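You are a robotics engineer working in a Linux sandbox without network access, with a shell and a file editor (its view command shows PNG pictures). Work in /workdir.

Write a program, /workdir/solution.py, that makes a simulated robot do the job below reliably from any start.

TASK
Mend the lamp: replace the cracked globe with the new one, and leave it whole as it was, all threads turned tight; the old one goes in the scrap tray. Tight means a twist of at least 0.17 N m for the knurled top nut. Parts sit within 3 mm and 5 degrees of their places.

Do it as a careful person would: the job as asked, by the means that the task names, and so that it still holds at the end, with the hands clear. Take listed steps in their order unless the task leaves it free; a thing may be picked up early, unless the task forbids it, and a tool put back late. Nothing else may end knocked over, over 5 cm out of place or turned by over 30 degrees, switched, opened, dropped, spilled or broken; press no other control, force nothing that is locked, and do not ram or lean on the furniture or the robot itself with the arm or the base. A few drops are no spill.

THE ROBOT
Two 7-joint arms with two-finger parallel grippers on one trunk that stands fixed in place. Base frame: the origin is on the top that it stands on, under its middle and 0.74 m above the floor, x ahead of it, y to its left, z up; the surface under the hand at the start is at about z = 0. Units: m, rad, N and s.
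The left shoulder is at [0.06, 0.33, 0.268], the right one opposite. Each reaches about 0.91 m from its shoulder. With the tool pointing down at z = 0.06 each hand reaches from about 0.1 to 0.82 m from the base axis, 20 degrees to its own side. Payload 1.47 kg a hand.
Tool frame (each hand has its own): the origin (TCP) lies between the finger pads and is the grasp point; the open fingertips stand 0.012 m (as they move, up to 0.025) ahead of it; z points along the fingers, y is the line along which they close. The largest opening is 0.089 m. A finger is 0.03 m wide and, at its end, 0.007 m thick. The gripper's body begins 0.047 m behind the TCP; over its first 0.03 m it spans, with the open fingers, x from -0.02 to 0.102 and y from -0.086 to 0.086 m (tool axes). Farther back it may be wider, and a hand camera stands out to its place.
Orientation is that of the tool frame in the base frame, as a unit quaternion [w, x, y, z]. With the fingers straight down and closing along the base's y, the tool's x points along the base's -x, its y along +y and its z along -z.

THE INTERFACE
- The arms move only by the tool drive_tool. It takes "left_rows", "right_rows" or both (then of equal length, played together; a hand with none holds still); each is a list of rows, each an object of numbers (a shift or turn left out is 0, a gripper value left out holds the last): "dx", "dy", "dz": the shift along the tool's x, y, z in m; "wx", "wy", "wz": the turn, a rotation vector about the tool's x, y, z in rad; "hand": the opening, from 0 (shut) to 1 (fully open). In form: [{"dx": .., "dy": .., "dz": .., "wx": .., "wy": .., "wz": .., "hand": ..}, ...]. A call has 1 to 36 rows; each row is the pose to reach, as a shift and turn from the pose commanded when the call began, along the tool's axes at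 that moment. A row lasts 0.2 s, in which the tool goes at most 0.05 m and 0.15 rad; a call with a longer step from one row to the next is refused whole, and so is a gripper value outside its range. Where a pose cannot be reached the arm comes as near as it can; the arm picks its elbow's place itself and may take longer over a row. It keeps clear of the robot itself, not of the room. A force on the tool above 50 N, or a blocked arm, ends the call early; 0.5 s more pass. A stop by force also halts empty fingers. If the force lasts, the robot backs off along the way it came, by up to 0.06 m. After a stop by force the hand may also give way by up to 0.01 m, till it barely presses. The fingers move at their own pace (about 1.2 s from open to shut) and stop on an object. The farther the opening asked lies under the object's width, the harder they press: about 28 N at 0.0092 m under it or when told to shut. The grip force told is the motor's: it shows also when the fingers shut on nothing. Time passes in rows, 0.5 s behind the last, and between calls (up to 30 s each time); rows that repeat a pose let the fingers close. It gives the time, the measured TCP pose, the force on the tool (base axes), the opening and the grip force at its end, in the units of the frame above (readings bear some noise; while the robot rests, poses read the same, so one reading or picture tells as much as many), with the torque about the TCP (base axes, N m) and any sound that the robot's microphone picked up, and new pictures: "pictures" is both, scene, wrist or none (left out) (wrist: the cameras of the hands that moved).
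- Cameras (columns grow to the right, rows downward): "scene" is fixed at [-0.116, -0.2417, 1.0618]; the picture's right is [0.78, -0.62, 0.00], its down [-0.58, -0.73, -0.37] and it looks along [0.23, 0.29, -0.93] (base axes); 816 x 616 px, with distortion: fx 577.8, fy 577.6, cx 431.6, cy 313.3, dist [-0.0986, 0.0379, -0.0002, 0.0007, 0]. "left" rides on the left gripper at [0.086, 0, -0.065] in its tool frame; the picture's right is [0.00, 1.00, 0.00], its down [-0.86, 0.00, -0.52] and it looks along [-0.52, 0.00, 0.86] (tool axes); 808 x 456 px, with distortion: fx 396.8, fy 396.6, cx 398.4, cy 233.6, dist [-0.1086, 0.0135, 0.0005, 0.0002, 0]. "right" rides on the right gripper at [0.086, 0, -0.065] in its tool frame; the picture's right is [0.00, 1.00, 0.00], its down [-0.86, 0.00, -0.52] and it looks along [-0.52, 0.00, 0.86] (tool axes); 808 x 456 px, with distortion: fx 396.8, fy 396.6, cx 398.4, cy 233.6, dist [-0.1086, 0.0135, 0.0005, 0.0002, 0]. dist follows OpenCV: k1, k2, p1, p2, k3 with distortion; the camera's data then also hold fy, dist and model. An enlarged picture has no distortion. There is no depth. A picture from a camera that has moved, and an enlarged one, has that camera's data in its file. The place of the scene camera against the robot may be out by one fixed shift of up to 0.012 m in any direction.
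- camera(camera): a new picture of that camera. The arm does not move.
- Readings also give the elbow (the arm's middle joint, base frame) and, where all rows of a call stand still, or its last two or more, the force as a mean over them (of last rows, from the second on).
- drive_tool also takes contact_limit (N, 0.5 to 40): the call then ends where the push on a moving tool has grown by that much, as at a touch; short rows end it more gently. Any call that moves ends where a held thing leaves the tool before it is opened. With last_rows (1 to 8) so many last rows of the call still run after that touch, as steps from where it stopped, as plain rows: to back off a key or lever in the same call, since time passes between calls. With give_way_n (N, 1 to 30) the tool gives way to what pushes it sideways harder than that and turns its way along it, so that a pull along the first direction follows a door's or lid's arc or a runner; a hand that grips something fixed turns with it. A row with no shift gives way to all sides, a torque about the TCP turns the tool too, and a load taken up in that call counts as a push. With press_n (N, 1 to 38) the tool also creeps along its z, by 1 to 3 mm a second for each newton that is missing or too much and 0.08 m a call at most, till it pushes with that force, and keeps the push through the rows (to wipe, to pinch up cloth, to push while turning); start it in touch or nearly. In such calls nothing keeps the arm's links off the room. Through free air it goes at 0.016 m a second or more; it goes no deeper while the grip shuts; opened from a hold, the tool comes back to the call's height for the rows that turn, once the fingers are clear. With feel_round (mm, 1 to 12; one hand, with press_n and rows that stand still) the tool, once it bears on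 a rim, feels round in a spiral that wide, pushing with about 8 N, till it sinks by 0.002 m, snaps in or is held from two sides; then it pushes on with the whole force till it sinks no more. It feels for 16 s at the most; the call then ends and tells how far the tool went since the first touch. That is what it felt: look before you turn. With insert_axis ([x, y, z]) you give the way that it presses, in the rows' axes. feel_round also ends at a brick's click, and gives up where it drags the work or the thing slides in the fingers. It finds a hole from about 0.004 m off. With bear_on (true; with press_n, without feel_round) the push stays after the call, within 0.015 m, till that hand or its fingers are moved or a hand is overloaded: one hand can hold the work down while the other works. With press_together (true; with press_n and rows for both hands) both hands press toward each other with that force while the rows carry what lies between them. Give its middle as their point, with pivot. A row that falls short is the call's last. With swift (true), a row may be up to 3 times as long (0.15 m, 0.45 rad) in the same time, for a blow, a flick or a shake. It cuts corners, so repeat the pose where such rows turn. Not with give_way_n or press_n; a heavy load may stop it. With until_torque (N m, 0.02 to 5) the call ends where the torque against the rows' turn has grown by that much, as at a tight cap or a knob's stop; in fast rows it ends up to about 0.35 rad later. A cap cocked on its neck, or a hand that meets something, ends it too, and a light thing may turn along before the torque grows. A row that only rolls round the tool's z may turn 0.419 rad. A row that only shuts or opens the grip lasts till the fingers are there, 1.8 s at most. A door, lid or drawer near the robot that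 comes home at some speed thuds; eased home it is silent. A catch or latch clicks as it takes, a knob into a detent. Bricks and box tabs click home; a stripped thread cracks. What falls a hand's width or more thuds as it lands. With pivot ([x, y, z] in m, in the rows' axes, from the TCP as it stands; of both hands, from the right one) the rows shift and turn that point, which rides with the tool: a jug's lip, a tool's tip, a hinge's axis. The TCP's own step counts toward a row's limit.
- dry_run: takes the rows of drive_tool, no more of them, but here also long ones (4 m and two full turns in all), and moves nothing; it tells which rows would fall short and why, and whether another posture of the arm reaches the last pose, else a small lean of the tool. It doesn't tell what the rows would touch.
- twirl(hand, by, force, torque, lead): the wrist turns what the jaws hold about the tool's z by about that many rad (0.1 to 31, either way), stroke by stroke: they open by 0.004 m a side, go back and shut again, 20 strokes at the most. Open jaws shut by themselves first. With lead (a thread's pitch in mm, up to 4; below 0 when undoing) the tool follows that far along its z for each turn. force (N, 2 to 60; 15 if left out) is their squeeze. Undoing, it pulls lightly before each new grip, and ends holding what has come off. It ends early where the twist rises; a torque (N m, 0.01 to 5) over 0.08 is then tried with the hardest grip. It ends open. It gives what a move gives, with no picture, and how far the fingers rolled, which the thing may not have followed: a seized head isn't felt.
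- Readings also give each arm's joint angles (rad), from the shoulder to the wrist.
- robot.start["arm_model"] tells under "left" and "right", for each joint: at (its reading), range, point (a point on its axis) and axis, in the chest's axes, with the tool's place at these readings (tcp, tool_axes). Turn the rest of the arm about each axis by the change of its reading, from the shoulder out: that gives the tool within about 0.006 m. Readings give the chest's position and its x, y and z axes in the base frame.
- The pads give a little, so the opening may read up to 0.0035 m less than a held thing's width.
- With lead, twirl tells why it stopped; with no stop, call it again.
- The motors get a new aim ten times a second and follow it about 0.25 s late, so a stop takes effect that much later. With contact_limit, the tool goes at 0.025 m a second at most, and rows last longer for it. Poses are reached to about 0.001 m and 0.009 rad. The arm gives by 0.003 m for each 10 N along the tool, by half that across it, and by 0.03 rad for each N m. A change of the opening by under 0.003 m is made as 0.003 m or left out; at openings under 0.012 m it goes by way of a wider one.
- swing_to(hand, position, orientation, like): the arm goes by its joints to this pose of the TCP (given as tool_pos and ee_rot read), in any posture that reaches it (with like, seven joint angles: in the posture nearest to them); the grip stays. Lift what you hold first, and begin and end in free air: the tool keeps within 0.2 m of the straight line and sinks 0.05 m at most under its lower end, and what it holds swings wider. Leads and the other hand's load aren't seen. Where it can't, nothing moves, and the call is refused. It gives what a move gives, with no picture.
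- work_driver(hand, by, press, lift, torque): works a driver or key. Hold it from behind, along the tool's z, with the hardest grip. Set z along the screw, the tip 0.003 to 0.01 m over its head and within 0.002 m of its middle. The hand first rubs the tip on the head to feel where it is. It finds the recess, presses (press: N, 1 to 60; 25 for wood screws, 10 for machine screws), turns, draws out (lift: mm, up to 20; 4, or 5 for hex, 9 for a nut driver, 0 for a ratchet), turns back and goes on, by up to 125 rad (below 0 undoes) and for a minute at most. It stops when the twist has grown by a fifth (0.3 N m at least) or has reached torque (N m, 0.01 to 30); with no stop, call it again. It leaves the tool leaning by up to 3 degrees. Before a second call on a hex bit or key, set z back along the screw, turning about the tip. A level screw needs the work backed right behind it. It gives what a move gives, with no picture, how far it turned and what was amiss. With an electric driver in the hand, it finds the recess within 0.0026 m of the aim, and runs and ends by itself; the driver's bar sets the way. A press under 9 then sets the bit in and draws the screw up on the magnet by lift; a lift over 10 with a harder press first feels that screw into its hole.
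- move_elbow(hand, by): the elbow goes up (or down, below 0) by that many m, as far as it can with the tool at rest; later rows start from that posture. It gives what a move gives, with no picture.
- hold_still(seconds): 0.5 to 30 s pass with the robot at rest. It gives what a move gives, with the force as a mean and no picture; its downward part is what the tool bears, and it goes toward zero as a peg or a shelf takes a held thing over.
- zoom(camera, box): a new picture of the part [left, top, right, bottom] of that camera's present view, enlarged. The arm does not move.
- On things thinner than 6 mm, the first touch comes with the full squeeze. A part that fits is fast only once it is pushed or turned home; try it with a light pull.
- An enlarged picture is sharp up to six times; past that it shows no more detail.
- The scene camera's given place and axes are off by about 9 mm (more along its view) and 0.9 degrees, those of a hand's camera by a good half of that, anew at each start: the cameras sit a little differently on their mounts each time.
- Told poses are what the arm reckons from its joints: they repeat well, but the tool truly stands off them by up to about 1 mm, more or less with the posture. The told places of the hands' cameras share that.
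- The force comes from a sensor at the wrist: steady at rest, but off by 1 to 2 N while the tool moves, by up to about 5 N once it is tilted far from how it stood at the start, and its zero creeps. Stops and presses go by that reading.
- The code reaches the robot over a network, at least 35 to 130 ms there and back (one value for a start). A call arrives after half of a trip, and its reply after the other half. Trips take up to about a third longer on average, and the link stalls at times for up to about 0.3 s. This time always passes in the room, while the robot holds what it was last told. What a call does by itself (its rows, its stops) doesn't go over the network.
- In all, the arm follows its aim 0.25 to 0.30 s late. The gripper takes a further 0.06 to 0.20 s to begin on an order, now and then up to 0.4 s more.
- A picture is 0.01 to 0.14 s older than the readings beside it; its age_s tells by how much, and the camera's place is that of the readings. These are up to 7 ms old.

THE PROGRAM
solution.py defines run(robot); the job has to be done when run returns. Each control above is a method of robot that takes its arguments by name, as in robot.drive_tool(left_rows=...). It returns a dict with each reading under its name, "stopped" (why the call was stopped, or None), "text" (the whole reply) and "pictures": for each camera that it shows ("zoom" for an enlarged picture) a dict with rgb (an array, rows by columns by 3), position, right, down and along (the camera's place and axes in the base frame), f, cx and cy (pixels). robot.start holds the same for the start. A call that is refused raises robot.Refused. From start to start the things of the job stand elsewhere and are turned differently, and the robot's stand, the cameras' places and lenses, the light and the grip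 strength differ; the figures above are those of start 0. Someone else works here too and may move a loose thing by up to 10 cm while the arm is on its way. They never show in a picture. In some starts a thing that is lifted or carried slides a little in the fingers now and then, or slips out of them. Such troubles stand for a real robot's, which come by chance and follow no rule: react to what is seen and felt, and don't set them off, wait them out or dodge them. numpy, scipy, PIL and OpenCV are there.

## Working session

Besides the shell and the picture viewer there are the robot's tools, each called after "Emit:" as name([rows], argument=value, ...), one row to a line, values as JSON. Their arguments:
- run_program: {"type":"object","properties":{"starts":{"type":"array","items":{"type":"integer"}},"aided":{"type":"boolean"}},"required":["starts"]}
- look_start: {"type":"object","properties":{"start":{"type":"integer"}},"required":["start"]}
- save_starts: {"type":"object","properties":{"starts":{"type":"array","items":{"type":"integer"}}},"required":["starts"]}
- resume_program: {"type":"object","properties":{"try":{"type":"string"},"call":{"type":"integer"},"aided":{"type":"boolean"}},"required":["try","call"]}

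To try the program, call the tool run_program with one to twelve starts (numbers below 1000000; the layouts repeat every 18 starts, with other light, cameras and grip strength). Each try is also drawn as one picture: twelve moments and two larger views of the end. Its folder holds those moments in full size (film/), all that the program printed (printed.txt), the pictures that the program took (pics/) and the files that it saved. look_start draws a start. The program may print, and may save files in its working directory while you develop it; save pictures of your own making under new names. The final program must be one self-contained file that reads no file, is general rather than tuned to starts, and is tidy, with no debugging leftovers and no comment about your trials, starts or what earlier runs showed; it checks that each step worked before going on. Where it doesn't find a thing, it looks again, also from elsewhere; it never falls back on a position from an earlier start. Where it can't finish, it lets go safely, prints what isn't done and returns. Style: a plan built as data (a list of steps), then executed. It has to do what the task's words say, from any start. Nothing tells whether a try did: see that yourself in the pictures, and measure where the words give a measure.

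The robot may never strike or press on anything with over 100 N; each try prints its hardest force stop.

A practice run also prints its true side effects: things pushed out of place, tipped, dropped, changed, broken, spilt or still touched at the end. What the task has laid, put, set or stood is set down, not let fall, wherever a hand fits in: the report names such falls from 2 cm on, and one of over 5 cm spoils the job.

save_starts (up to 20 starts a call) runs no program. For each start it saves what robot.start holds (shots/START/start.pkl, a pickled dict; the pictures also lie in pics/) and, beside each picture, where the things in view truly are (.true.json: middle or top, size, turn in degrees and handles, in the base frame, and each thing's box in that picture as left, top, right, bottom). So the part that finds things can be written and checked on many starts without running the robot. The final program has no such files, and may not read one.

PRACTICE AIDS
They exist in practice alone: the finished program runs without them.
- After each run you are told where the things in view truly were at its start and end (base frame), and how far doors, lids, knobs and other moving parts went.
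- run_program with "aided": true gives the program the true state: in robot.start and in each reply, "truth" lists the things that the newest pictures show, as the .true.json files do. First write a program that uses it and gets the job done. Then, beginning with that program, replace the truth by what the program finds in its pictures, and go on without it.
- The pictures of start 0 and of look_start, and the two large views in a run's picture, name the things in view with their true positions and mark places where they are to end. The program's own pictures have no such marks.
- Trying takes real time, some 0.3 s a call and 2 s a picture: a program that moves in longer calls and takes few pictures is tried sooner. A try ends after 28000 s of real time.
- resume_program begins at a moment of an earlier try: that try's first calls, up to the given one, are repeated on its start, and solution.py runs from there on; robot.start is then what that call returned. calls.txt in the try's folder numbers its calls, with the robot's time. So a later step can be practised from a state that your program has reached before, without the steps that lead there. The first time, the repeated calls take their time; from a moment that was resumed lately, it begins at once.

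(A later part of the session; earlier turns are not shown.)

```bash
cd /workdir; cat src/a_head.py src/h_arm.py; cat dev/dbg.py; cat dev/inject_drops.py
```

```text
"""Mend the lamp: strip it, swap the cracked globe for the new one, and build it up again."""
import itertools
from collections import namedtuple
from contextlib import suppress

import cv2
import numpy as np
from scipy import ndimage
from scipy.sparse.csgraph import dijkstra
from scipy.spatial.transform import Rotation

SIDEWAYS, UP = np.eye(3)[1:]
DOWNWARD = np.diag([-1.0, 1.0, -1.0])
CIRCLE = np.array([(np.cos(a), np.sin(a)) for a in np.arange(20) * np.pi / 10])


class Trouble(Exception):
    """A step did not work out as it should."""


def unit(v):
    return v / np.linalg.norm(v, axis=-1, keepdims=True)


def turned(rotvec):
    return Rotation.from_rotvec(rotvec).as_matrix()


def roll_between(axes, other_axes):
    turn = np.swapaxes(axes, -1, -2) @ other_axes
    return np.arctan2(turn[..., 1, 0], turn[..., 0, 0])


def wrapped(angle):
    return (angle + np.pi) % (2 * np.pi) - np.pi


def facing(headings, slants):
    """The axes of a hand that points down, is turned to each heading and then leans about its closing line."""
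    return turned(np.outer(headings, UP)) @ DOWNWARD @ turned(np.outer(slants, SIDEWAYS))


def apart(a, b):
    """How far two places are from each other, seen from above."""
    return np.linalg.norm((a - b)[..., :2], axis=-1)


def ramp(x, low, high):
    return np.clip((x - low) / (high - low), 0, 1)


def frame_of(axis):
    """Three axes as columns, the last along the given one."""
    first = unit(np.cross([0, 1, 0] if abs(axis[1]) < 0.9 else [1, 0, 0], axis))
    return np.column_stack([first, np.cross(axis, first), axis])


def fingertip(width):
    """How far the fingertips stand ahead of the TCP at this opening."""
    return np.sqrt(0.055 ** 2 - (width / 2 - 0.009) ** 2) - 0.030


# ---------------------------------------------------------------- an arm

FULL_OPENING = 0.089
GIVE = 0.0006  # how far the commanded pose lies beyond the tool for each newton of a press
ROW_KEYS = ('dx', 'dy', 'dz', 'wx', 'wy', 'wz')


class Slipped(Trouble):
    """The shut fingers are empty."""


class Refusal(Trouble):
    """The robot would not make a move."""


class Arm:
    """Moves one arm, and keeps the name of the part it last shut on (gripped) and of the one it carries (load),
    with that one's body in the tool frame (held)."""

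    def __init__(self, robot, readings, side):
        self.robot, self.readings, self.side = robot, readings, side
        self.chain = Chain(robot.start, side)
        self.aim, self.opening = self.pose, self.width
        self.gripped, self.load, self.held, self.shunned = None, None, None, []

    def reading(self, name):
        return np.array(self.readings[f'{self.side}_{name}'], float)

    @property
    def pose(self):
        return self.reading('tool_pos'), Rotation.from_quat(np.roll(self.reading('ee_rot'), -1)).as_matrix()

    @property
    def posture(self):
        return self.reading('joint angles')

    @property
    def width(self):
        return float(self.reading('grip_width'))

    @property
    def has_lost(self):
        return self.opening == 0 and self.width < PARTS[self.gripped].width - 0.006

    @property
    def holding(self):
        position, axes = self.pose
        return part_at(self.load, position + axes @ self.held.foot, axes @ self.held.axis)

    def hold(self, name, body):
        position, axes = self.pose
        self.load, self.held = name, part_at(name, (body.foot - position) @ axes, body.axis @ axes)

    def extra_balls(self):
        return np.vstack([finger_balls(self.width)] + ([body_balls(self.held)] if self.load else []))

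    def bulk(self):
        centres, radii, link = self.chain.bulk(self.posture[None], self.extra_balls())
        return np.c_[centres[0], radii], link

    def call(self, control, way=UP, **arguments):
        """Makes a call and keeps track of the commanded pose (aim), which a stop leaves on the line of the way.
        Tells whether a limit asked for ended it."""
        try:
            reply = getattr(self.robot, control)(**arguments)
        except self.robot.Refused as refusal:
            raise Refusal(f'the {self.side} arm refused a move: {refusal}')
        self.readings.update(reply)
        (position, axes), (wanted, wanted_axes), stopped = self.pose, self.aim, reply['stopped'] or ''
        if 'measured' in stopped:
            self.aim = self.pose
        elif stopped or 'press_n' in arguments:
            depth = GIVE * max(self.reading('ft_force')[2], 0) * ('press_n' in arguments)
            self.aim = (wanted + way * (way @ (position - wanted)) - depth * UP,
                        wanted_axes @ turned(roll_between(wanted_axes, axes) * UP))
        if self.has_lost:
            raise Slipped(f'the {self.gripped} is not in the fingers')
        if stopped and 'asked' not in stopped:
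            raise Trouble(f'the {self.side} arm was stopped: {stopped}')
        return bool(stopped)

    def play(self, moves, **options):
        """Plays rows of shifts and turns from the commanded pose."""
        rows = [dict(zip(ROW_KEYS, map(float, move)), hand=self.opening / FULL_OPENING) for move in moves]
        position, axes = self.aim
        shift = axes @ moves[-1][:3]
        self.aim = position + shift, axes @ turned(moves[-1][3:])
        return self.call('drive_tool', unit(shift) if shift.any() else UP, **{f'{self.side}_rows': rows}, **options)

    def check_arrival(self):
        (position, axes), (wanted, wanted_axes) = self.pose, self.aim
        if np.linalg.norm(position - wanted) > 0.006 or np.linalg.norm(axes - wanted_axes) > 0.07:
            self.aim = self.pose
            self.shunned.append(self.posture)
            raise Trouble(f'the {self.side} arm fell short')
        if abs(position[2] - wanted[2]) > 0.0012:
            self.aim = np.r_[wanted[:2], position[2]], wanted_axes

    def drive(self, position, axes=None, step=0.04, **options):
        start, start_axes = self.aim
        turn = Rotation.from_matrix(start_axes.T @ (start_axes if axes is None else axes)).as_rotvec()
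        count = int(min(36, 1 + max(np.linalg.norm(position - start) / step, np.linalg.norm(turn) / 0.13)))
        stopped = self.play(np.outer(np.arange(1, count + 1) / count, np.r_[(position - start) @ start_axes, turn]),
                            **options)
        if not options:
            self.check_arrival()
        return stopped

    def rise_to(self, height, **options):
        return self.drive(np.r_[self.aim[0][:2], height], **options)

    def settle(self, position, axes):
        """Corrects the free hand if it measures far from the pose given."""
        if np.linalg.norm(self.pose[0] - position) > 0.0012 or np.linalg.norm(self.pose[1] - axes) > 0.025:
            self.aim = self.pose
            self.drive(position, axes)

    def roll(self, angle, advance=0.0, pauses=0, step=0.4, **options):
        """Rolls about the tool's z and advances along it, after some rows at rest."""
        shares = np.r_[np.zeros(pauses), np.linspace(0, 1, int(abs(angle) / step) + 2)[1:]]
        return self.play(np.outer(shares, [0, 0, advance, 0, 0, angle]), **options)

    def bear(self, force, turn=0.0):
        """A small step that brings the force on the gripping tool toward the one given, with a roll."""
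        shift = (self.reading('ft_force') - force) * GIVE * [0.2, 0.2, 0.6]
        shift -= 0.3 * shift[2] * unit((self.chain.base - self.aim[0]) * [1, 1, 0])
        self.play([np.r_[shift @ self.aim[1], 0, 0, turn]])

    def set_jaws(self, opening):
        self.opening = opening
        self.play(np.zeros((1, 6)))

    def shut_on(self, name):
        self.gripped = name
        self.set_jaws(0.0)
        if abs(self.width - PARTS[name].width) > 0.004:
            raise Trouble(f'the fingers did not shut well on the {name}')

    def swing(self, goal):
        """Goes by the joints, in pieces along which the tool neither strays nor sinks much."""
        line = np.linspace(self.posture, goal, 25)
        places, axes = self.chain.pose(line)
        first, longest = 0, len(line)
        while first < len(line) - 1:
            for last in range(min(first + longest, len(line) - 1), first, -1):
                piece = places[first:last + 1]
                stray = piece - np.linspace(piece[0], piece[-1], len(piece))
                if np.linalg.norm(stray, axis=1).max() < 0.12 and piece[:, 2].min() > piece[[0, -1], 2].min() - 0.03:
                    break
            quaternion = np.roll(Rotation.from_matrix(axes[last]).as_quat(), 1)
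            try:
                self.call('swing_to', hand=self.side, position=places[last].tolist(), orientation=quaternion.tolist(),
                          like=line[last].tolist())
            except Refusal:
                longest = (last - first) // 2
                if longest > 2:
                    continue
                self.shunned.append(line[last])
                raise
            self.aim, first = (places[last], axes[last]), last
            self.check_arrival()
            planned, taken = self.chain.bulk(np.array([line[last], self.posture]), finger_balls(self.width))[0]
            if np.linalg.norm(taken - planned, axis=1).max() > 0.05 or abs(self.posture - line[last]).max() > 1:
                raise Trouble(f'the {self.side} arm took another posture than planned')


# ================================================================ DEV ONLY
import pickle, time, traceback
import builtins, resource
_log = open('log.txt', 'a', buffering=1) if not __name__ == '__main__' else None
def print(*a, **k):
    builtins.print(*a, **k, file=_log)
    if _log and a and str(a[0])[:1] not in ' =': builtins.print(*a, **k)
np.set_printoptions(precision=4, suppress=True, linewidth=200)
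_S = {'n': 0, 'truth': {}, 'pic': 0, 't': 0}
def _v(x, k=1e3, p=1): return '[' + ' '.join(f'%.{p}f' % (k * a) for a in np.ravel(x)) + ']'
_short = {'new globe': 'new', 'lamp shade': 'shade', 'vent cowl': 'cowl', 'knurled top nut': 'nut', 'cracked globe': 'old', 'scrap tray': 'tray', 'lamp leaflet': 'leaf', 'lamp tank': 'tank'}
class _Proxy:
    def __init__(s, r): s.r = r; s.start = r.start; s.Refused = r.Refused; s.truth(r.start)
    def truth(s, rep):
        out = ''
        for t in rep.get('truth') or []:
            if 'centre' not in t: continue
            if t['centre'][2] < -0.2: raise RuntimeError('DEV: a part has left the bench')
            n = _short.get(t['name'], t['name']); new = (t['centre'], t['yaw'], t['tilt']); old = _S['truth'].get(n)
            if old is None or np.abs(np.subtract(new[0], old[0])).max() > 0.0015 or abs(new[2] - old[2]) > 1 or (n in ('tank', 'tray', 'leaf') and abs(new[1] - old[1]) > 1):
                out += f' <{n} {_v(new[0], p=0)} y{new[1]:.0f} t{new[2]}>'; _S['truth'][n] = new
        return out
    def __getattr__(s, name):
        def f(**kw):
            try: rep = getattr(s.r, name)(**kw)
            except s.r.Refused as e: print('   REFUSED', name, e); raise
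            _S['n'] += 1; _S['t'] = rep.get('time', _S['t']); _S['last'] = s.truth(rep)
            if name in ('camera', 'zoom'): print(f"  #{_S['n']} {name} {kw}{_S['last']}")
            return rep
        return f
_call = Arm.call
def _dcall(self, control, way=UP, **kw):
    aim = self.aim if control != 'swing_to' else (np.array(kw['position']), Rotation.from_quat(np.roll(kw['orientation'], -1)).as_matrix())
    try: return _call(self, control, way, **kw)
    finally:
        p, R = self.pose; rows = kw.get(self.side + '_rows')
        opt = {k[:7]: v for k, v in kw.items() if k in ('contact_limit', 'press_n', 'until_torque', 'give_way_n')}
        extra = [l for l in self.readings['text'].split('\n') if any(w in l for w in ('sound', 'thud', 'click', 'crack', 'short', 'slid'))]
        print(f"  #{_S['n']} t{_S['t']:.0f} {self.side[0]} {control[:5] + (' %.1f rolled %s' % (kw['by'], self.readings.get('fingers rolled')) if control == 'twirl' else '') if rows is None else 'rows%d wz%.2f' % (len(rows), rows[-1]['wz'])} {opt or ''} p{_v(p)} e{_v(p - aim[0])} r{_v(Rotation.from_matrix(R @ aim[1].T).as_rotvec(), p=0)} w{self.width * 1e3:.1f}/{float(self.reading('gripper_force')):.0f} F{_v(self.reading('ft_force'), 1)} T{self.reading('ft_torque')[2]:.2f} q{_v(self.posture, 1, 2)}"
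              + (f" like{_v(kw['like'], 1, 2)}" if control == 'swing_to' and np.abs(self.posture - kw['like']).max() > 0.05 else '') + (f" STOP {self.readings['stopped'][:150]}" if self.readings['stopped'] else '') + _S.get('last', ''), *extra)
Arm.call = _dcall
_fit = fit; _H = []
import sys
_names = {id(TANK): 'lamp', id(NEW_GLOBE): 'new', id(OLD_GLOBE): 'old', id(SHADE): 'shade', id(COWL): 'cowl', id(NUT): 'nut', id(ROD): 'rod'}
def fit(views, body, slack, others=(), reaches=(8, 5, 2.5, 2, 1.5), mount=None, axes=np.eye(3)):
    out = _fit(views, body, slack, others, reaches, mount, axes)
    if sys._getframe(1).f_code.co_name in ('<genexpr>', 'rest_fit'): return out
    print(f"    fit {_names[id(body.solids[0][0])]} v{[getattr(v, 'number', 0) for v in views]} foot{_v(out[0].foot)} d{_v((out[0].middle - body.middle) @ axes)} tilt{_v(out[0].axis[:2], p=0)} found {out[2]:.2f}" + (f' mount{_v(out[1])}' if mount is not None else ''))
    return out
_rest_fit = rest_fit
def rest_fit(views, body):
    _H.append(_rest_fit(views, body)); out = _H[-1]
    if len(_H) == len(REST_POSES):
        print(f"    poses {_names[id(body.solids[0][0])]} v{[getattr(v, 'number', 0) for v in views]}", *[f'{f:.2f}@{_v(b.middle, p=0)}t{np.degrees(np.arccos(np.clip(b.axis[2], -1, 1))):.0f}h{np.degrees(np.arctan2(b.axis[1], b.axis[0])):.0f}' for f, b in sorted(_H, key=lambda r: -r[0])[:6]]); _H.clear()
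    return out
_search = search
def search(views, bodies, reach):
    out = _search(views, bodies, reach)
    print(f"    search {type(bodies[0]).__name__ if isinstance(bodies[0], Tray) else _names[id(bodies[0].solids[0][0])]} v{[getattr(v, 'number', 0) for v in views]} {reach}:", *[f'{s:.2f}{_v(b.foot[:2], p=0)}' for s, b in out[:3]])
    return out
_look = Workshop.look
def _dlook(self, camera, focus=None, picture=None):
    picture = picture or self.robot.camera(camera=camera)['pictures'][camera]
    view = _look(self, camera, focus, picture); view.number = _S['pic']; _S['pic'] += 1
    pickle.dump(dict(picture=picture, camera=camera, mount=self.mounts.get(camera), clear=np.packbits(view.clear), roomy=np.packbits(view.roomy), stack=list(self.stack), call=_S['n'],
                     things={k: (b.foot, getattr(b, 'yaw', b.axis)) for k, b in self.things.items()}, truth=dict(_S['truth']),
                     arms={a.side: (a.pose, a.width, a.posture, a.load, a.load and (a.held.foot, a.held.axis)) for a in self.arms}), open(f'view_{view.number:03d}.pkl', 'wb'))
    return view
Workshop.look = _dlook
def _trace(cls, name):
    f = getattr(cls, name)
    def g(self, *a, **k):
        print(f' {name}', *[x if isinstance(x, str) else f'{x.arm.side} cost {x.cost:.1f}' if isinstance(x, Station) else x.side if isinstance(x, Arm) else '' for x in a])
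        return f(self, *a, **k)
    setattr(cls, name, g)
for _n in ('travel', 'hunt', 'calibrate', 'take', 'set_aside', 'put_in_tray', 'put_on_lamp', 'wrench', 'unscrew', 'recover', 'retrieve', 'locate', 'pinch', 'lay_down', 'drag', 'go_round'): _trace(Job, _n)

import sys, types, os, copy
if os.path.exists('/workdir/dev/inject.py'): exec(open('/workdir/dev/inject.py').read())
_mod = sys.modules['lampdev'] = types.ModuleType('lampdev')
for _c in (Job, Arm, Chain, Body, Tray, View, Room): _c.__module__ = 'lampdev'; setattr(_mod, _c.__name__, _c)
_solids = [TANK, GALLERY, ROD, NEW_GLOBE, OLD_GLOBE, SHADE, COWL, NUT]
class _P(pickle.Pickler):
    def persistent_id(s, o):
        if isinstance(o, _Proxy): return 'robot'
        if isinstance(o, Solid): return _solids.index(o)
def _dump(job, k):
    j = copy.copy(job); j.views = []
    for v in job.views:
        v = copy.copy(v); v.rgb = v.tones = None; v.colours = {WOOD: (v.colours[WOOD] > .5)}; j.views.append(v)
    job.readings.pop('pictures', None)
    _P(open(f'state_{k}_call{_S["n"]}.pkl', 'wb')).dump((j, _S, k))
def _wrap(k, step):
    def g(job, *a):
        if _S.get('step') != k:
            _S['step'] = k; print(f'==== step {k} {PLAN[k - _S.get("skip", 0)][0]} at call {_S["n"]}')
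            if k: _dump(job, k)
        return step(job, *a)
    return g
PLAN[:] = [(e[0], _wrap(k, e[1])) + e[2:] for k, e in enumerate(PLAN)]
_run = run
def run(robot):
    t = time.time(); proxy = _Proxy(robot)
    try:
        if 'arm_model' not in robot.start or robot.start['time'] > 0:
            class U(pickle.Unpickler):
                def persistent_load(s, i): return proxy if i == 'robot' else _solids[i]
            first, *hook = open('/workdir/dev/resume.txt').read().strip().split('\n')
            job, S, k = U(open(first, 'rb')).load()
            for key, value in dict(astray={}, mirages=[]).items(): job.__dict__.setdefault(key, value)
            job.readings.update(robot.start); _S['job'] = None
            _S.update(S); _S['skip'] = k; _S['step'] = None; del PLAN[:k]
            exec('\n'.join(hook), globals(), dict(job=job, robot=robot))
            Job.__new__ = lambda c, *a: job if a else object.__new__(c); Job.__init__ = lambda s, r: None
        _run(proxy)
    except Exception: print(traceback.format_exc())
    print('real', round(time.time() - t), 'cpu', round(time.process_time()), 'sim', _S['t'], 'pics', _S['pic'], 'MB', resource.getrusage(0).ru_maxrss // 1024)
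# dev only: lets parts go at random moments, to exercise the recovery
_I = {'rng': None, 'step': None, 'mode': None}
DROP_P = 0.5
def _mode(arm):
    if _I['rng'] is None: _I['rng'] = np.random.default_rng(int(abs(arm.readings['chest position'][0]) * 1e7 + arm.posture.sum() * 1e4) % 2**31)
    if _I['step'] != _S.get('step'):
        _I['step'] = _S.get('step'); r = _I['rng'].random()
        _I['mode'] = None if r > DROP_P else 'lift' if r < DROP_P * 0.85 else 'swing'
    return _I['mode']
def _drop(arm, position, axes, n):
    _I['mode'] = None; print(f'INJECT drop of {arm.load} near', _v(position, p=0))
    start, start_axes = arm.aim; turn = Rotation.from_matrix(start_axes.T @ axes).as_rotvec()
    n = max(n, int(np.linalg.norm(turn) / 0.13) + 1)
    moves = np.outer(np.arange(1, n + 1) / n, np.r_[(position - start) @ start_axes, turn])
    rows = [dict(zip(ROW_KEYS, map(float, m)), hand=0.0 if i < n - 2 else min(1, (arm.width + 0.006) / FULL_OPENING)) for i, m in enumerate(moves)]
    arm.opening = 0.01; arm.aim = position, axes
    with suppress(Trouble): arm.call('drive_tool', **{f'{arm.side}_rows': rows})
    arm.aim = arm.pose; arm.set_jaws(0.0); print('INJECT failed')
_rise0, _swing0 = Job.rise, Arm.swing
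def _irise(self, arm):
    if arm.load and arm.load not in self.astray and sys._getframe(1).f_code.co_name == 'take' and _mode(arm) == 'lift':
        p, R = arm.aim; z = p[2] + (0.34 - p[2]) * _I['rng'].uniform(0.4, 1)
        _drop(arm, np.r_[p[:2], z], R, int((z - p[2]) / 0.04) + 1)
    return _rise0(self, arm)
def _iswing(arm, goal):
    if arm.load and _I['mode'] == 'swing' and _I['step'] == _S.get('step'):
        line = np.linspace(arm.posture, goal, 40); P, R = arm.chain.pose(line); k = _I['rng'].integers(0, 28)
        j = k + int(np.sum(np.cumsum(np.linalg.norm(np.diff(P[k:], axis=0), axis=1)) < 0.12))
        if k > 2: _swing0(arm, line[k])
        _drop(arm, P[j], R[j], 4)
    return _swing0(arm, goal)
Job.rise, Arm.swing = _irise, _iswing
```

```bash
cd /workdir; cat src/b_shapes.py src/c_vision.py src/d_search.py
```

```text
# ---------------------------------------------------------------- shapes

WOOD, GREEN, BRASS, SLATE, GLASS, AMBER, BLUE, STEEL = range(8)


class Solid:
    """A body of revolution. Its outline is (radius, height) in mm, anticlockwise; creases are corners that show."""

    def __init__(self, colour, outline, creases=()):
        self.colour = colour
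        self.r, self.z = np.array(outline, float).T / 1000
        self.radius, self.height, self.bore = self.r.max(), self.z.max(), self.r.min()
        self.crease = np.isin(np.arange(len(outline)), creases)
        self.dr, self.dz = np.roll(self.r, -1) - self.r, np.roll(self.z, -1) - self.z
        section = np.zeros((int(self.height * 4000) + 5, int(self.radius * 4000) + 5), np.uint8)
        cv2.fillPoly(section, [np.round(np.c_[self.r, self.z] * 4000 + [0, 2]).astype(np.int32)], 1)
        self.section = cv2.erode(section, np.ones((5, 5), np.uint8)).astype(bool)

    def holds(self, points):
        row = np.clip(points[..., 2] * 4000 + 2.5, 0, self.section.shape[0] - 1).astype(int)
        column = np.minimum(np.hypot(points[..., 0], points[..., 1]) * 4000 + 0.5, self.section.shape[1] - 1)
        return self.section[row, column.astype(int)]

    def edges(self, eye):
        """Points and tangents of the lines that an eye sees on it, all in its own frame."""
        reach, bearing = np.hypot(eye[0], eye[1]), np.arctan2(eye[1], eye[0])
        points, tangents = [], []
        for i in np.flatnonzero(self.r > 0.001):
            angle = np.linspace(0, 2 * np.pi, int(24 + 1200 * self.r[i]), endpoint=False)
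            before, after = (self.dz[k] * (reach * np.cos(angle - bearing) - self.r[i])
                             > self.dr[k] * (eye[2] - self.z[i]) for k in (i - 1, i))
            angle = angle[(before | after) if self.crease[i] else (before != after)]
            points.append(np.c_[self.r[i] * np.cos(angle), self.r[i] * np.sin(angle), self.z[i] + 0 * angle])
            tangents.append(np.c_[-np.sin(angle), np.cos(angle), 0 * angle])
        for i in np.flatnonzero((self.dz > 0.001) & (self.r > 0.001)):
            graze = (self.r[i] + self.dr[i] / self.dz[i] * (eye[2] - self.z[i])) / max(reach, 1e-6)
            count = int(1 + np.hypot(self.dr[i], self.dz[i]) / 0.004)
            for angle in bearing + np.array([1, -1]) * np.arccos(graze) if abs(graze) < 1 else ():
                flat = np.array([np.cos(angle), np.sin(angle), 0])
                side = self.dr[i] * flat + self.dz[i] * UP
                points.append(self.r[i] * flat + self.z[i] * UP + np.outer((np.arange(count) + 0.5) / count, side))
                tangents.append(np.tile(unit(side), (count, 1)))
        return np.vstack(points), np.vstack(tangents)


class Body:
    """Solids that move as one, each as (solid, height of its foot), with the place of the foot and the axis."""

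    def __init__(self, solids, foot, axis=UP):
        self.solids, self.foot, self.axis = solids, np.array(foot, float), np.array(axis, float)
        self.radius = max(solid.radius for solid, _ in solids)
        self.height = max(solid.height + lift for solid, lift in solids)
        self.colour = solids[0][0].colour
        self.hollow = min(solid.bore for solid, _ in solids) > 0.01

    @property
    def middle(self):
        return self.foot + self.axis * self.height / 2

    @property
    def bottom(self):
        solid = self.solids[0][0]
        return self.foot[2] + np.min(solid.z * self.axis[2] - solid.r * np.linalg.norm(self.axis[:2]))

    def moved(self, shift, turn=(0, 0, 0)):
        axis = turned(turn) @ self.axis if np.any(turn) else self.axis
        return Body(self.solids, self.middle + shift - axis * self.height / 2, axis)

    def resting_on(self, floor):
        return self.moved((floor - self.bottom) * UP)

    def either_end(self):
        """The ways to take it: a plain tube is the same from both ends, so it is never upside down."""
        both = [self, Body(self.solids, self.foot + self.height * self.axis, -self.axis)]
        return [body for body in both if body.axis[2] > -0.5] if self.hollow else [self]

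    def hides(self, points, eye):
        """Which of the points it hides from the eye."""
        axes = frame_of(self.axis)
        start, way = (points - self.foot) @ axes, unit(eye - points) @ axes
        steps = np.cumsum(np.linspace(0.0005, 0.004, 120))
        path = start[:, None] + way[:, None] * steps[:, None]
        return np.any([solid.holds(path - lift * UP).any(1) for solid, lift in self.solids], 0)

    def edges(self, eye):
        """Points, tangents, outward directions and colours of its lines."""
        axes = frame_of(self.axis)
        found = []
        for solid, lift in self.solids:
            points, tangents = solid.edges((eye - self.foot) @ axes - lift * UP)
            outward = points - UP * solid.height / 2
            found.append(((points + lift * UP) @ axes.T + self.foot, tangents @ axes.T, outward @ axes.T,
                          np.full(len(points), solid.colour)))
        return [np.concatenate(column) for column in zip(*found)]

    def rings(self, radii, heights):
        ring = CIRCLE @ frame_of(self.axis)[:, :2].T
        return self.foot + np.multiply.outer(radii, ring) + np.multiply.outer(heights, self.axis)[:, None]

    def gaps(self, points):
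        """How far the points are from the cylinder that holds it."""
        along = (points - self.foot) @ self.axis
        aside = np.linalg.norm(points - self.foot - along[..., None] * self.axis, axis=-1)
        return np.hypot(np.maximum(aside - self.radius, 0), along - np.clip(along, 0, self.height))

    def mouths(self):
        return self.rings([self.solids[0][0].bore] * 2, [0, self.height])

    def patches(self):
        """Convex sets of points that draw it from the foot up, each with its colour."""
        for solid, lift in self.solids:
            rings = self.rings(solid.r, solid.z + lift)
            for i in np.flatnonzero(solid.dz > 0):
                yield solid.colour, rings[i:i + 2].reshape(-1, 3)


class Tray(Body):
    """The scrap tray, as a block turned by a yaw."""
    axis, radius, height, hollow, colour = UP, 0.107, 0.04, False, BLUE

    def __init__(self, foot, yaw):
        self.foot, self.yaw = np.array(foot, float), yaw

    def moved(self, shift, turn=(0, 0, 0)):
        return Tray(self.foot + shift, self.yaw + turn[2])

    def beyond(self, points):
        """How far the points lie outside its walls, seen from above."""
        return (abs((points - self.foot) @ turned(self.yaw * UP))[..., :2] - (0.082, 0.062)).max(-1)

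    def gaps(self, points):
        return np.hypot(np.maximum(abs(self.beyond(points)) - 0.003, 0), np.maximum(points[..., 2] - self.height, 0))

    def patches(self):
        corners = np.array(list(itertools.product((-0.084, 0.084), (-0.064, 0.064), (0, self.height))))
        yield BLUE, self.foot + corners @ turned(self.yaw * UP).T


TANK = Solid(GREEN, [(0, 0), (60, 0), (60, 32), (56.5, 45), (44, 55), (20, 63), (0, 63)])
GALLERY = Solid(BRASS, [(0, 0), (20, 0), (20, 26.5), (35, 26.5), (35, 39), (32, 39), (32, 31), (0, 31)], (4, 5))
ROD = Solid(STEEL, [(0, 0), (3, 0), (3, 127), (1.6, 130.5), (0, 130.5)])
GLOBE = [(26, 0), (29, 0), (29, 80), (26, 80)]
NEW_GLOBE, OLD_GLOBE = Solid(GLASS, GLOBE, (2, 3)), Solid(AMBER, GLOBE, (2, 3))
SHADE = Solid(GREEN, [(3.8, 0), (59, 0), (59, 1.2), (22, 27), (22, 43), (3.8, 43)], (4, 5))
COWL = Solid(SLATE, [(3.8, 0), (27, 0), (27, 8.9), (10, 14), (3.8, 14)], (2, 4))
NUT = Solid(BRASS, [(0, 8), (3, 8), (3, 0), (11.7, 0), (12.1, 0.4), (12.1, 11.5), (9.2, 15.8), (5, 18.3), (0, 18.8)], (2, 3, 5))


# Heights of a part's foot on the lamp (seat), where it first meets the lamp on its way down (entry), how far over
# its seat it may seem to stand and yet be home (leeway), and the height of the TCP over its foot (grip);
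# the width that the jaws read on it, and the opening to go round it with.
Part = namedtuple('Part', 'solid seat entry leeway grip width opening')
PARTS = {
    'cracked globe': Part(OLD_GLOBE, 0.094, 0.103, 0.003, 0.088, 0.057, 0.089),
    'new globe': Part(NEW_GLOBE, 0.094, 0.103, 0.003, 0.088, 0.057, 0.089),
    'shade': Part(SHADE, 0.157, 0.185, 0.006, 0.0527, 0.0435, 0.068),
    'cowl': Part(COWL, 0.200, 0.2245, 0.006, 0.024, 0.0528, 0.074),
    'top nut': Part(NUT, 0.214, 0.2245, 0.0017, 0.0278, 0.024, 0.045),
}
ROD_TIP, THREAD_START, THREAD_PITCH, TRAY_FLOOR = 0.2245, 0.2201, 0.001, 0.004


def lamp_with(names, foot):
    return Body([(TANK, 0), (GALLERY, 0.063), (ROD, 0.094)] + [PARTS[name][:2] for name in names], foot)


def part_at(name, foot, axis=UP):
    return Body([(PARTS[name].solid, 0)], foot, axis)


def part_lying(name, place, tilt, heading):
    """The part as it rests on a place, with its axis tilted from upright toward a heading."""
    return part_at(name, place).moved(0, turned(heading * UP) @ SIDEWAYS * tilt).resting_on(place[2])


# ---------------------------------------------------------------- pictures

def colour_maps(rgb):
    """For each colour of the job, how surely each pixel has it (0 to 1), judged against the bench's wood."""
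    red, green, blue = np.log(cv2.GaussianBlur(rgb, (0, 0), 0.8) + 4).transpose(2, 0, 1)
    a, b = red - green, blue - green
    wood = np.array([0.125, -0.17, np.log(110)])
    for spread in (0.09, 0.06, 0.06):
        near = (np.hypot(a - wood[0], b - wood[1]) < spread) & (green > np.log(55))
        if near.mean() > 0.02:
            wood = np.array([np.median(x[near]) for x in (a, b, green)])
    a, b, light = a - wood[0], b - wood[1], green - wood[2]
    cool, tint = 0.8 * b - 0.6 * a, 0.8 * a + 0.6 * b
    tint = cv2.GaussianBlur(tint.astype(np.float32), (0, 0), 0.8)
    grey = ramp(abs(tint + 0.01), 0.08, 0.04)
    maps = {
        WOOD: ramp(cool - 0.08 * light, 0.11, 0.07) * ramp(cool, -0.30, -0.20) * ramp(abs(tint), 0.06, 0.035),
        GREEN: ramp(tint, -0.10, -0.18) * ramp(cool, 0.10, 0.18),
        BRASS: ramp(tint, -0.03, -0.055) * ramp(abs(tint + 0.03 - 0.43 * cool), 0.10, 0.06) * ramp(cool, 0.05, 0.0),
        SLATE: grey * ramp(cool, 0.14, 0.20) * ramp(light, -1.9, -1.5) * ramp(light, 0.25, 0.05),
        GLASS: ramp(abs(tint + 0.2 * cool), 0.032, 0.016) * ramp(cool, 0.06, 0.11) * ramp(light, 0.06, 0.16),
        AMBER: ramp(cool, -0.04, -0.12) * ramp(light, -0.1, -0.3) * ramp(tint, 0.08, 0.04),
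        BLUE: grey * ramp(cool, 0.22, 0.27) * ramp(cool, 0.46, 0.40),
        STEEL: grey * ramp(cool, 0.08, 0.14) * ramp(light, -0.2, 0.1),
    }
    return {colour: share.astype(np.float32) for colour, share in maps.items()}


class View:
    """A picture freed of distortion, with the camera's place and a mask of where the room shows in it."""

    def __init__(self, picture, mount=None):
        rgb = np.asarray(picture['rgb'], np.float32)
        lens = np.array([[picture['f'], 0, picture['cx']], [0, picture.get('fy', picture['f']), picture['cy']],
                         [0, 0, 1.0]])
        self.size = (rgb.shape[1] + 60, rgb.shape[0] + 30)
        self.f, self.centre = picture['f'], np.array([picture['cx'] + 30, picture['cy'] + 15])
        plain = np.array([[self.f, 0, self.centre[0]], [0, self.f, self.centre[1]], [0, 0, 1.0]])
        dist = np.array(picture.get('dist', [0] * 5), float)
        source = cv2.initUndistortRectifyMap(lens, dist, None, plain, self.size, cv2.CV_32FC1)
        inside = cv2.remap(np.ones(rgb.shape[:2], np.uint8), *source, cv2.INTER_NEAREST)
        self.clear, self.roomy = cv2.erode(inside, np.ones((5, 5), np.uint8)), np.ones_like(inside)
        rgb = np.maximum(cv2.remap(rgb, *source, cv2.INTER_CUBIC), 0)
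        self.colours, self.tones = colour_maps(rgb), np.sqrt(rgb + 4)
        self.told_eye = np.array(picture['position'], float)
        told_axes = np.array([picture[key] for key in ('right', 'down', 'along')], float).T
        self.told_axes = Rotation.from_matrix(told_axes).as_matrix()
        self.remount(mount)

    def remount(self, mount):
        """Corrects the told place by a shift and a turn in the camera's axes, if these are known."""
        self.doubt, mount = (0.02, np.zeros(6)) if mount is None else (0.004, mount)
        self.eye = self.told_eye + self.told_axes @ mount[:3]
        self.axes = self.told_axes @ turned(mount[3:])

    def depth(self, points):
        return (points - self.eye) @ self.axes[:, 2]

    def pixels(self, points):
        local = (points - self.eye) @ self.axes
        return self.centre + self.f * local[..., :2] / np.maximum(local[..., 2:], 0.01)

    def place(self, pixels, height):
        """Where the rays through these pixels come to that height."""
        flat = (np.asarray(pixels, float) - self.centre) / self.f
        way = np.concatenate([flat, np.ones(flat.shape[:-1] + (1,))], -1) @ self.axes.T
        return self.eye + way * (height - self.eye[2]) / np.minimum(way[..., 2:], -1e-3)

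    def sample(self, image, pixels):
        flat = np.clip(pixels, -9, 3000).astype(np.float32).reshape(-1, pixels.shape[-2], 2)
        return cv2.remap(image, flat, None, cv2.INTER_LINEAR).reshape(pixels.shape[:-1] + image.shape[2:])

    def fill(self, image, points, value, corner=0, zoom=1):
        pixels = (np.clip(self.pixels(points), -9000, 9000) - corner) * zoom
        cv2.fillConvexPoly(image, cv2.convexHull(np.round(pixels * 8).astype(np.int32)), int(value), shift=3)

    def cover_balls(self, centres, radii, within=np.inf):
        """Marks where the robot shows; only what is nearer than within hides the things looked for."""
        for centre, radius, depth in zip(centres, radii, self.depth(centres)):
            if depth > radius:
                outline = centre + radius * CIRCLE @ frame_of(unit(centre - self.eye))[:, :2].T
                self.fill(self.clear if depth < within else self.roomy, outline, 0)

    def cover_body(self, body):
        for _, points in body.patches():
            self.fill(self.clear, points + 0.005 * unit(points - body.middle), 0)

    def cover_fingers(self, tcp, axes, width, margin):
        tip, inner = fingertip(width) + margin, width / 2 - margin / 2
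        finger = [(inner, tip), (inner + 0.009 + margin, tip), (inner + 0.015 + margin, tip - 0.016),
                  (inner + 0.024 + margin, tip - 0.05), (inner, tip - 0.05)]
        lever = [(inner + 0.004, tip - 0.042), (inner + 0.026 + margin, tip - 0.034), (0.086, -0.05), (0.012, -0.05)]
        for side, corners in itertools.product((-1, 1), (finger, lever)):
            points = [(x * (0.015 + margin), side * y, z) for x in (-1, 1) for y, z in corners]
            self.fill(self.clear, tcp + np.array(points) @ axes.T, 0)


def edge_offsets(view, body, others, reach):
    """Follows the body's lines in the view: their points, normals in the picture, offsets there, and weights."""
    points, tangents, outward, colours = body.edges(view.eye)
    pixels = view.pixels(points)
    keep = view.sample(view.clear, pixels[None])[0] > 0
    for other in [body] + others:
        keep[keep] = ~other.hides(points[keep], view.eye)
    points, pixels, colours = points[keep], pixels[keep], colours[keep]
    if len(points) == 0:
        return points, pixels, np.zeros(0), np.zeros(0)
    along = unit(view.pixels(points + 1e-4 * tangents[keep]) - pixels + 1e-9)
    normal = along[:, ::-1] * [1, -1]
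    normal *= np.sign(np.sum(normal * (view.pixels(points + 0.01 * outward[keep]) - pixels), 1, keepdims=True) + 1e-9)
    step = max(0.5, reach / 12)
    run = np.arange(-20, 21) * step
    grid = pixels[:, None, None] + normal[:, None, None] * run[:, None, None] \
        + along[:, None, None] * np.array([-1.5, 0, 1.5])[:, None]
    if reach > 3:
        share = np.zeros(grid.shape[:2])
        for colour in set(colours):
            share[colours == colour] = view.sample(view.colours[colour], grid[colours == colour]).mean(2)
        strength = ndimage.correlate1d(share, np.r_[np.ones(6), 0, -np.ones(6)] / 6, axis=1)
    else:
        tones = view.sample(view.tones, grid).mean(2)
        slope = ndimage.gaussian_filter1d(tones, 1.5, axis=1, order=1) / step
        hue = slope - slope.mean(2, keepdims=True)
        strength = np.sqrt(np.sum(slope ** 2 + 8 * hue ** 2, 2)) / 1.5
    usable = ndimage.minimum_filter1d(view.sample(view.clear, grid).min(2), 5, axis=1)
    best = 1 + np.argmax((strength * usable * np.exp(-0.5 * (run / reach) ** 2))[:, 1:-1], 1)
    low, top, high = (strength[np.arange(len(best)), best + k] for k in (-1, 0, 1))
    offset = run[best] + step * np.clip((high - low) / (2 * np.maximum(2 * top - low - high, 1e-6)), -1, 1)
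    return points, normal, offset, ramp(top, 0.15, 0.6) * usable[np.arange(len(best)), best]


def fit(views, body, slack, others=(), reaches=(8, 5, 2.5, 2, 1.5), mount=None, axes=np.eye(3)):
    """Fits a body's lines to the views; slack says how far it may shift along and turn about the axes.
    With a mount, that is fitted too. Returns the body, the mount and the share of its lines that were found."""
    prior = np.r_[np.maximum(slack, 1e-6), np.array([0.007] * 3 + [0.008] * 3) * (1e-5 if mount is None else 1),
                  np.full(3 * len(views), 0.0004 if len(views) > 1 else 1e-6)]
    state = np.zeros(len(prior))
    if mount is not None:
        state[6:12] = mount
    for reach in reaches:
        rows, offsets, weights = [], [], []
        for k, view in enumerate(views):
            if mount is not None:
                view.remount(state[6:12])
            posed = body.moved(axes @ (state[:3] + state[12 + 3 * k:15 + 3 * k]), axes @ state[3:6])
            points, normal, offset, weight = edge_offsets(view, posed, list(others), reach)
            local = (points - view.eye) @ view.axes
            pull = view.f / local[:, 2:] * np.c_[normal, -np.sum(normal * local[:, :2], 1) / local[:, 2]]
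            row = np.zeros((len(points), len(prior)))
            row[:, :3] = row[:, 12 + 3 * k:15 + 3 * k] = pull @ view.axes.T @ axes
            row[:, 3:6] = np.cross((points - posed.middle) @ axes, row[:, :3])
            row[:, 6:9], row[:, 9:12] = -pull, np.cross(pull, local)
            rows.append(row), offsets.append(offset), weights.append(weight)
        rows, offsets, weights = (np.concatenate(x) for x in (rows, offsets, weights))
        change = np.zeros(len(prior))
        for scale in np.array([1.0, 0.6, 0.4, 0.3, 0.3]) * reach:
            trust = weights / (1 + ((offsets - rows @ change) / scale) ** 2) ** 2 / (1.5 + scale) ** 2
            change = np.linalg.solve(rows.T * trust @ rows + np.diag(prior ** -2.0),
                                     rows.T * trust @ offsets - state / prior ** 2)
        state += change
    found = np.sum((weights > 0.3) & (abs(offsets - rows @ change) < 1.0)) / max(len(offsets), 25)
    return body.moved(axes @ state[:3], axes @ state[3:6]), state[6:12], found

def likeness(view, body, shifts):
    """How well the body, shifted by each of these, matches the view's colours, and how much of it would show.
    It has to stand out from the bench or the tray, so that the pictures on the leaflet do not match."""
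    depth, middle, pixels = view.depth(body.middle), view.pixels(body.middle), view.pixels(body.middle + shifts)
    if depth < body.height / 2 + 0.03:
        return np.zeros((2, len(shifts)))
    span = view.f * body.radius / depth
    left, top, right, bottom = np.clip(np.r_[pixels.min(0) - span, pixels.max(0) + span], 0, 2000).astype(int)
    if view.colours[body.colour][top:bottom, left:right].sum() < 0.25 * span ** 2:
        return np.zeros(len(shifts)), view.sample(view.clear, pixels[None])[0]
    places, patches = pixels - middle, list(body.patches())
    pixels = np.clip(view.pixels(np.vstack([points for _, points in patches])), -500, 1400)
    low, high = pixels.min(0), pixels.max(0) + 1
    zoom = min(1.0, 36 / min(high - low))
    corner, pad = low - 7 / zoom, np.ceil(abs(places).max(0) * zoom).astype(int) + 1
    size = np.ceil((high - low) * zoom).astype(int) + 15
    drawing = np.full(size[::-1], -1, np.int16)
    for colour, points in patches:
        view.fill(drawing, points, colour, corner, zoom)
    if body.hollow:
        ends = np.zeros((2,) + drawing.shape, np.uint8)
        for end, ring in zip(ends, body.mouths()):
            view.fill(end, ring, 1, corner, zoom)
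        drawing[ends.all(0)] = -1
    window = np.array([[zoom, 0, pad[0] - corner[0] * zoom], [0, zoom, pad[1] - corner[1] * zoom]])

    def cut(image):
        return cv2.warpAffine(image, window, tuple(size + 2 * pad))

    def total(image, mask):
        return view.sample(cv2.matchTemplate(image, mask.astype(np.float32), cv2.TM_CCORR), (places * zoom + pad)[None])[0]

    def band(mask):
        return cv2.dilate(mask, cv2.getStructuringElement(cv2.MORPH_ELLIPSE, (11, 11))) - mask

    def share(image, mask):
        return total(image * clear, mask) / (total(clear, mask) + 1)

    clear, score, weight = cut(view.clear).astype(np.float32), 0, 1e-6
    for colour in set(np.unique(drawing)) - {-1}:
        within, has = (drawing == colour).astype(np.uint8), cut(view.colours[colour])
        root = np.sqrt(np.maximum(total(clear, within), 0))
        score, weight = score + root * (share(has, within) - share(has, band(within))), weight + root
    whole = (drawing >= 0).astype(np.uint8)
    on_ground = ramp(share(cut(np.maximum(view.colours[WOOD], view.colours[BLUE])), band(whole)), 0.1, 0.4)
    return on_ground * score / weight, np.maximum(total(clear, whole), 0) / whole.sum()


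def search(views, bodies, reach):
    """Slides each body over the bench, as far as reach; returns the best matches as (score, body), best first."""
    step = 0.003 if reach < 0.2 else 0.006
    count = int(np.ceil(reach / 0.06 - 0.5)) * 2 + 1
    cells = int(0.06 / step)
    run = (np.arange(cells) - (cells - 1) / 2) * step
    shifts = np.array([(x, y, 0) for x in run for y in run])
    found = []
    for body in bodies:
        total, weight = np.zeros((2, count * cells, count * cells))
        for view in views:
            score, shown = np.zeros((2,) + total.shape)
            for i, j in itertools.product(range(count), repeat=2):
                tile = np.s_[i * cells:(i + 1) * cells, j * cells:(j + 1) * cells]
                there = body.moved(np.array([i - count // 2, j - count // 2, 0]) * 0.06)
                score[tile], shown[tile] = (x.reshape(cells, cells) for x in likeness(view, there, shifts))
            score *= shown
            if len(views) > 1:
                score, shown = (0.1 * x + 0.9 * ndimage.maximum_filter(x, 1 + 2 * int(view.doubt / step))
                                for x in (score, shown))
            total, weight = total + score, weight + shown
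        score = total / (0.6 * weight + 0.4 * np.maximum(weight, 1.2))
        peaks = np.argwhere((score == ndimage.maximum_filter(score, int(0.05 / step))) & (score > 0.1))
        found += [(score[i, j], body.moved(np.r_[(np.array([i, j]) - (len(score) - 1) / 2) * step, 0]))
                  for i, j in peaks]
    return sorted(found, key=lambda match: -match[0])
```

```bash
cd /workdir; ls runs | tail -40; cat dev/ev.py; for r in runs/049_start72 runs/049_start77; do echo == $r; python3 dev/ev.py $r | cut -c1-220 | head -90; done
```

```text
036_start36
036_start49
036_start55
037_start55
038_start56
038_start57
038_start59
038_start63
038_start66
038_start67
039_start58
039_start60
039_start61
039_start62
039_start64
039_start65
043_start1007
043_start1018
043_start1021
043_start1031
043_start1047
043_start1049
044_start1047
045_start72
045_start73
045_start77
045_start81
045_start84
045_start85
046_start77
048_start1007
048_start1047
048_start1060
048_start60
049_start72
049_start73
049_start77
049_start81
049_start84
049_start85
import sys,re,glob
# condensed event log: python3 dev/ev.py RUN [first last]
f=glob.glob(f'/workdir/runs/{sys.argv[1]}*/log.txt')[0]; a,b=(int(x) for x in (sys.argv[2:4] or (0,9999)))
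n=0; on=False; out=[]
for l in open(f):
    m=re.match(r'  #(\d+)',l)
    if m: n=int(m[1])
    if l.startswith('INJECT') or 'not in the fingers' in l: on=True
    if l.startswith('===='): on=False
    if not (on and a<=n<=b): continue
    l=l.rstrip()
    if m:
        t=' '.join(x for x in re.findall(r'<[^>]*>',l) if not x.startswith('<leaf'))
        if 'STOP' in l and 'asked' not in l: t+=' '+l[l.index('STOP'):][:60]
        if not t: continue
        l=f'#{n} {t}'
    elif l.startswith(' travel'): l='T'+l.split()[1][0]+l.split()[3].split('.')[0]
    elif l.startswith('    fit') or l.startswith(' recover') or l.startswith(' retrieve'): continue
    elif l.startswith('    poses'): l=' '.join(l.split(' ')[:4+5+9])
    l=l.strip()
    if out and l[:1]=='T' and len(l)<8: out[-1]+=' '+l
    else: out.append(l)
print('\n'.join(x[:200] for x in out))
== runs/049_start72
== runs/049_start77Traceback (most recent call last):
  File "/workdir/dev/ev.py", line 3, in <module>
    f=glob.glob(f'/workdir/runs/{sys.argv[1]}*/log.txt')[0]; a,b=(int(x) for x in (sys.argv[2:4] or (0,9999)))
      ~~~~~~~~~~~~~~~~~~~~~~~~~~~~~~~~~~~~~~~~~~~~~~~~~~^^^
IndexError: list index out of range
Traceback (most recent call last):
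  File "/workdir/dev/ev.py", line 3, in <module>
    f=glob.glob(f'/workdir/runs/{sys.argv[1]}*/log.txt')[0]; a,b=(int(x) for x in (sys.argv[2:4] or (0,9999)))
      ~~~~~~~~~~~~~~~~~~~~~~~~~~~~~~~~~~~~~~~~~~~~~~~~~~^^^
IndexError: list index out of range
```

```bash
cd /workdir; for r in runs/04[0-9]_*; do echo "$r refused=$(grep -c REFUSED $r/log.txt 2>/dev/null) inj=$(grep -c 'INJECT drop' $r/log.txt 2>/dev/null) $(grep -E 'mended|Not done|DEV:' $r/log.txt | tail -1 | cut -c1-60) $(tail -1 $r/log.txt)"; done
```

```text
runs/043_start1007 refused=0 inj=0 The lamp is mended. real 1484 cpu 117 sim 760.9 pics 49 MB 387
runs/043_start1018 refused=0 inj=0 Not done: unscrew the top nut and set it aside; set the cowl real 491 cpu 29 sim 215.1 pics 15 MB 362
runs/043_start1021 refused=2 inj=0 The lamp is mended. real 1584 cpu 106 sim 778.1 pics 48 MB 421
runs/043_start1031 refused=5 inj=0 The lamp is mended. real 1514 cpu 95 sim 730.2 pics 40 MB 380
runs/043_start1047 refused=0 inj=0 Not done: set the cowl aside; set the shade aside; put the c real 723 cpu 96 sim 324.5 pics 17 MB 348
runs/043_start1049 refused=1 inj=0 The lamp is mended. real 1382 cpu 100 sim 721.3 pics 43 MB 377
runs/044_start1047 refused=0 inj=0 Not done: set the cowl aside real 268 cpu 76 sim 482.2 pics 46 MB 264
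runs/045_start72 refused=0 inj=1 Not done: unscrew the top nut and set it aside; set the cowl real 808 cpu 124 sim 416.4 pics 41 MB 408
runs/045_start73 refused=0 inj=1 Not done: unscrew the top nut and set it aside; set the cowl real 746 cpu 134 sim 385.0 pics 14 MB 370
runs/045_start77 refused=4 inj=4 Not done: fit the new globe; put the shade back; put the cow real 1636 cpu 339 sim 946.0 pics 140 MB 521
runs/045_start81 refused=0 inj=4 Not done: put the cracked globe in the scrap tray; fit the n real 1318 cpu 219 sim 776.4 pics 52 MB 418
runs/045_start84 refused=1 inj=3 Not done: fit the new globe; put the shade back; put the cow real 1270 cpu 232 sim 734.4 pics 61 MB 409
runs/045_start85 refused=8 inj=2 Not done: set the shade aside; put the cracked globe in the  real 1437 cpu 244 sim 905.8 pics 128 MB 556
runs/046_start77 refused=0 inj=0 The lamp is mended. real 30 cpu 1 sim 286.0 pics 10 MB 183
runs/048_start1007 refused=0 inj=0 The lamp is mended. real 1269 cpu 94 sim 714.9 pics 40 MB 387
runs/048_start1047 refused=0 inj=0 The lamp is mended. real 1308 cpu 94 sim 703.8 pics 40 MB 393
runs/048_start1060 refused=2 inj=0 The lamp is mended. real 1330 cpu 97 sim 763.7 pics 44 MB 429
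runs/048_start60 refused=4 inj=0 Not done: fit the new globe; put the shade back; put the cow real 1198 cpu 138 sim 829.4 pics 59 MB 409
runs/049_start72 refused=0 inj=2 RuntimeError: DEV: a part has left the bench real 914 cpu 94 sim 486.2 pics 37 MB 414
runs/049_start73 refused=0 inj=3 The lamp is mended. real 1462 cpu 94 sim 738.6 pics 52 MB 372
runs/049_start77 refused=17 inj=7 The lamp is mended. real 2226 cpu 200 sim 1207.9 pics 85 MB 452
runs/049_start81 refused=12 inj=1 Not done: unscrew the top nut and set it aside; set the cowl real 596 cpu 47 sim 339.1 pics 23 MB 398
runs/049_start84 refused=12 inj=5 The lamp is mended. real 1809 cpu 211 sim 978.7 pics 62 MB 386
runs/049_start85 refused=23 inj=1 Not done: unscrew the top nut and set it aside; set the cowl real 1278 cpu 148 sim 678.4 pics 144 MB 458
```

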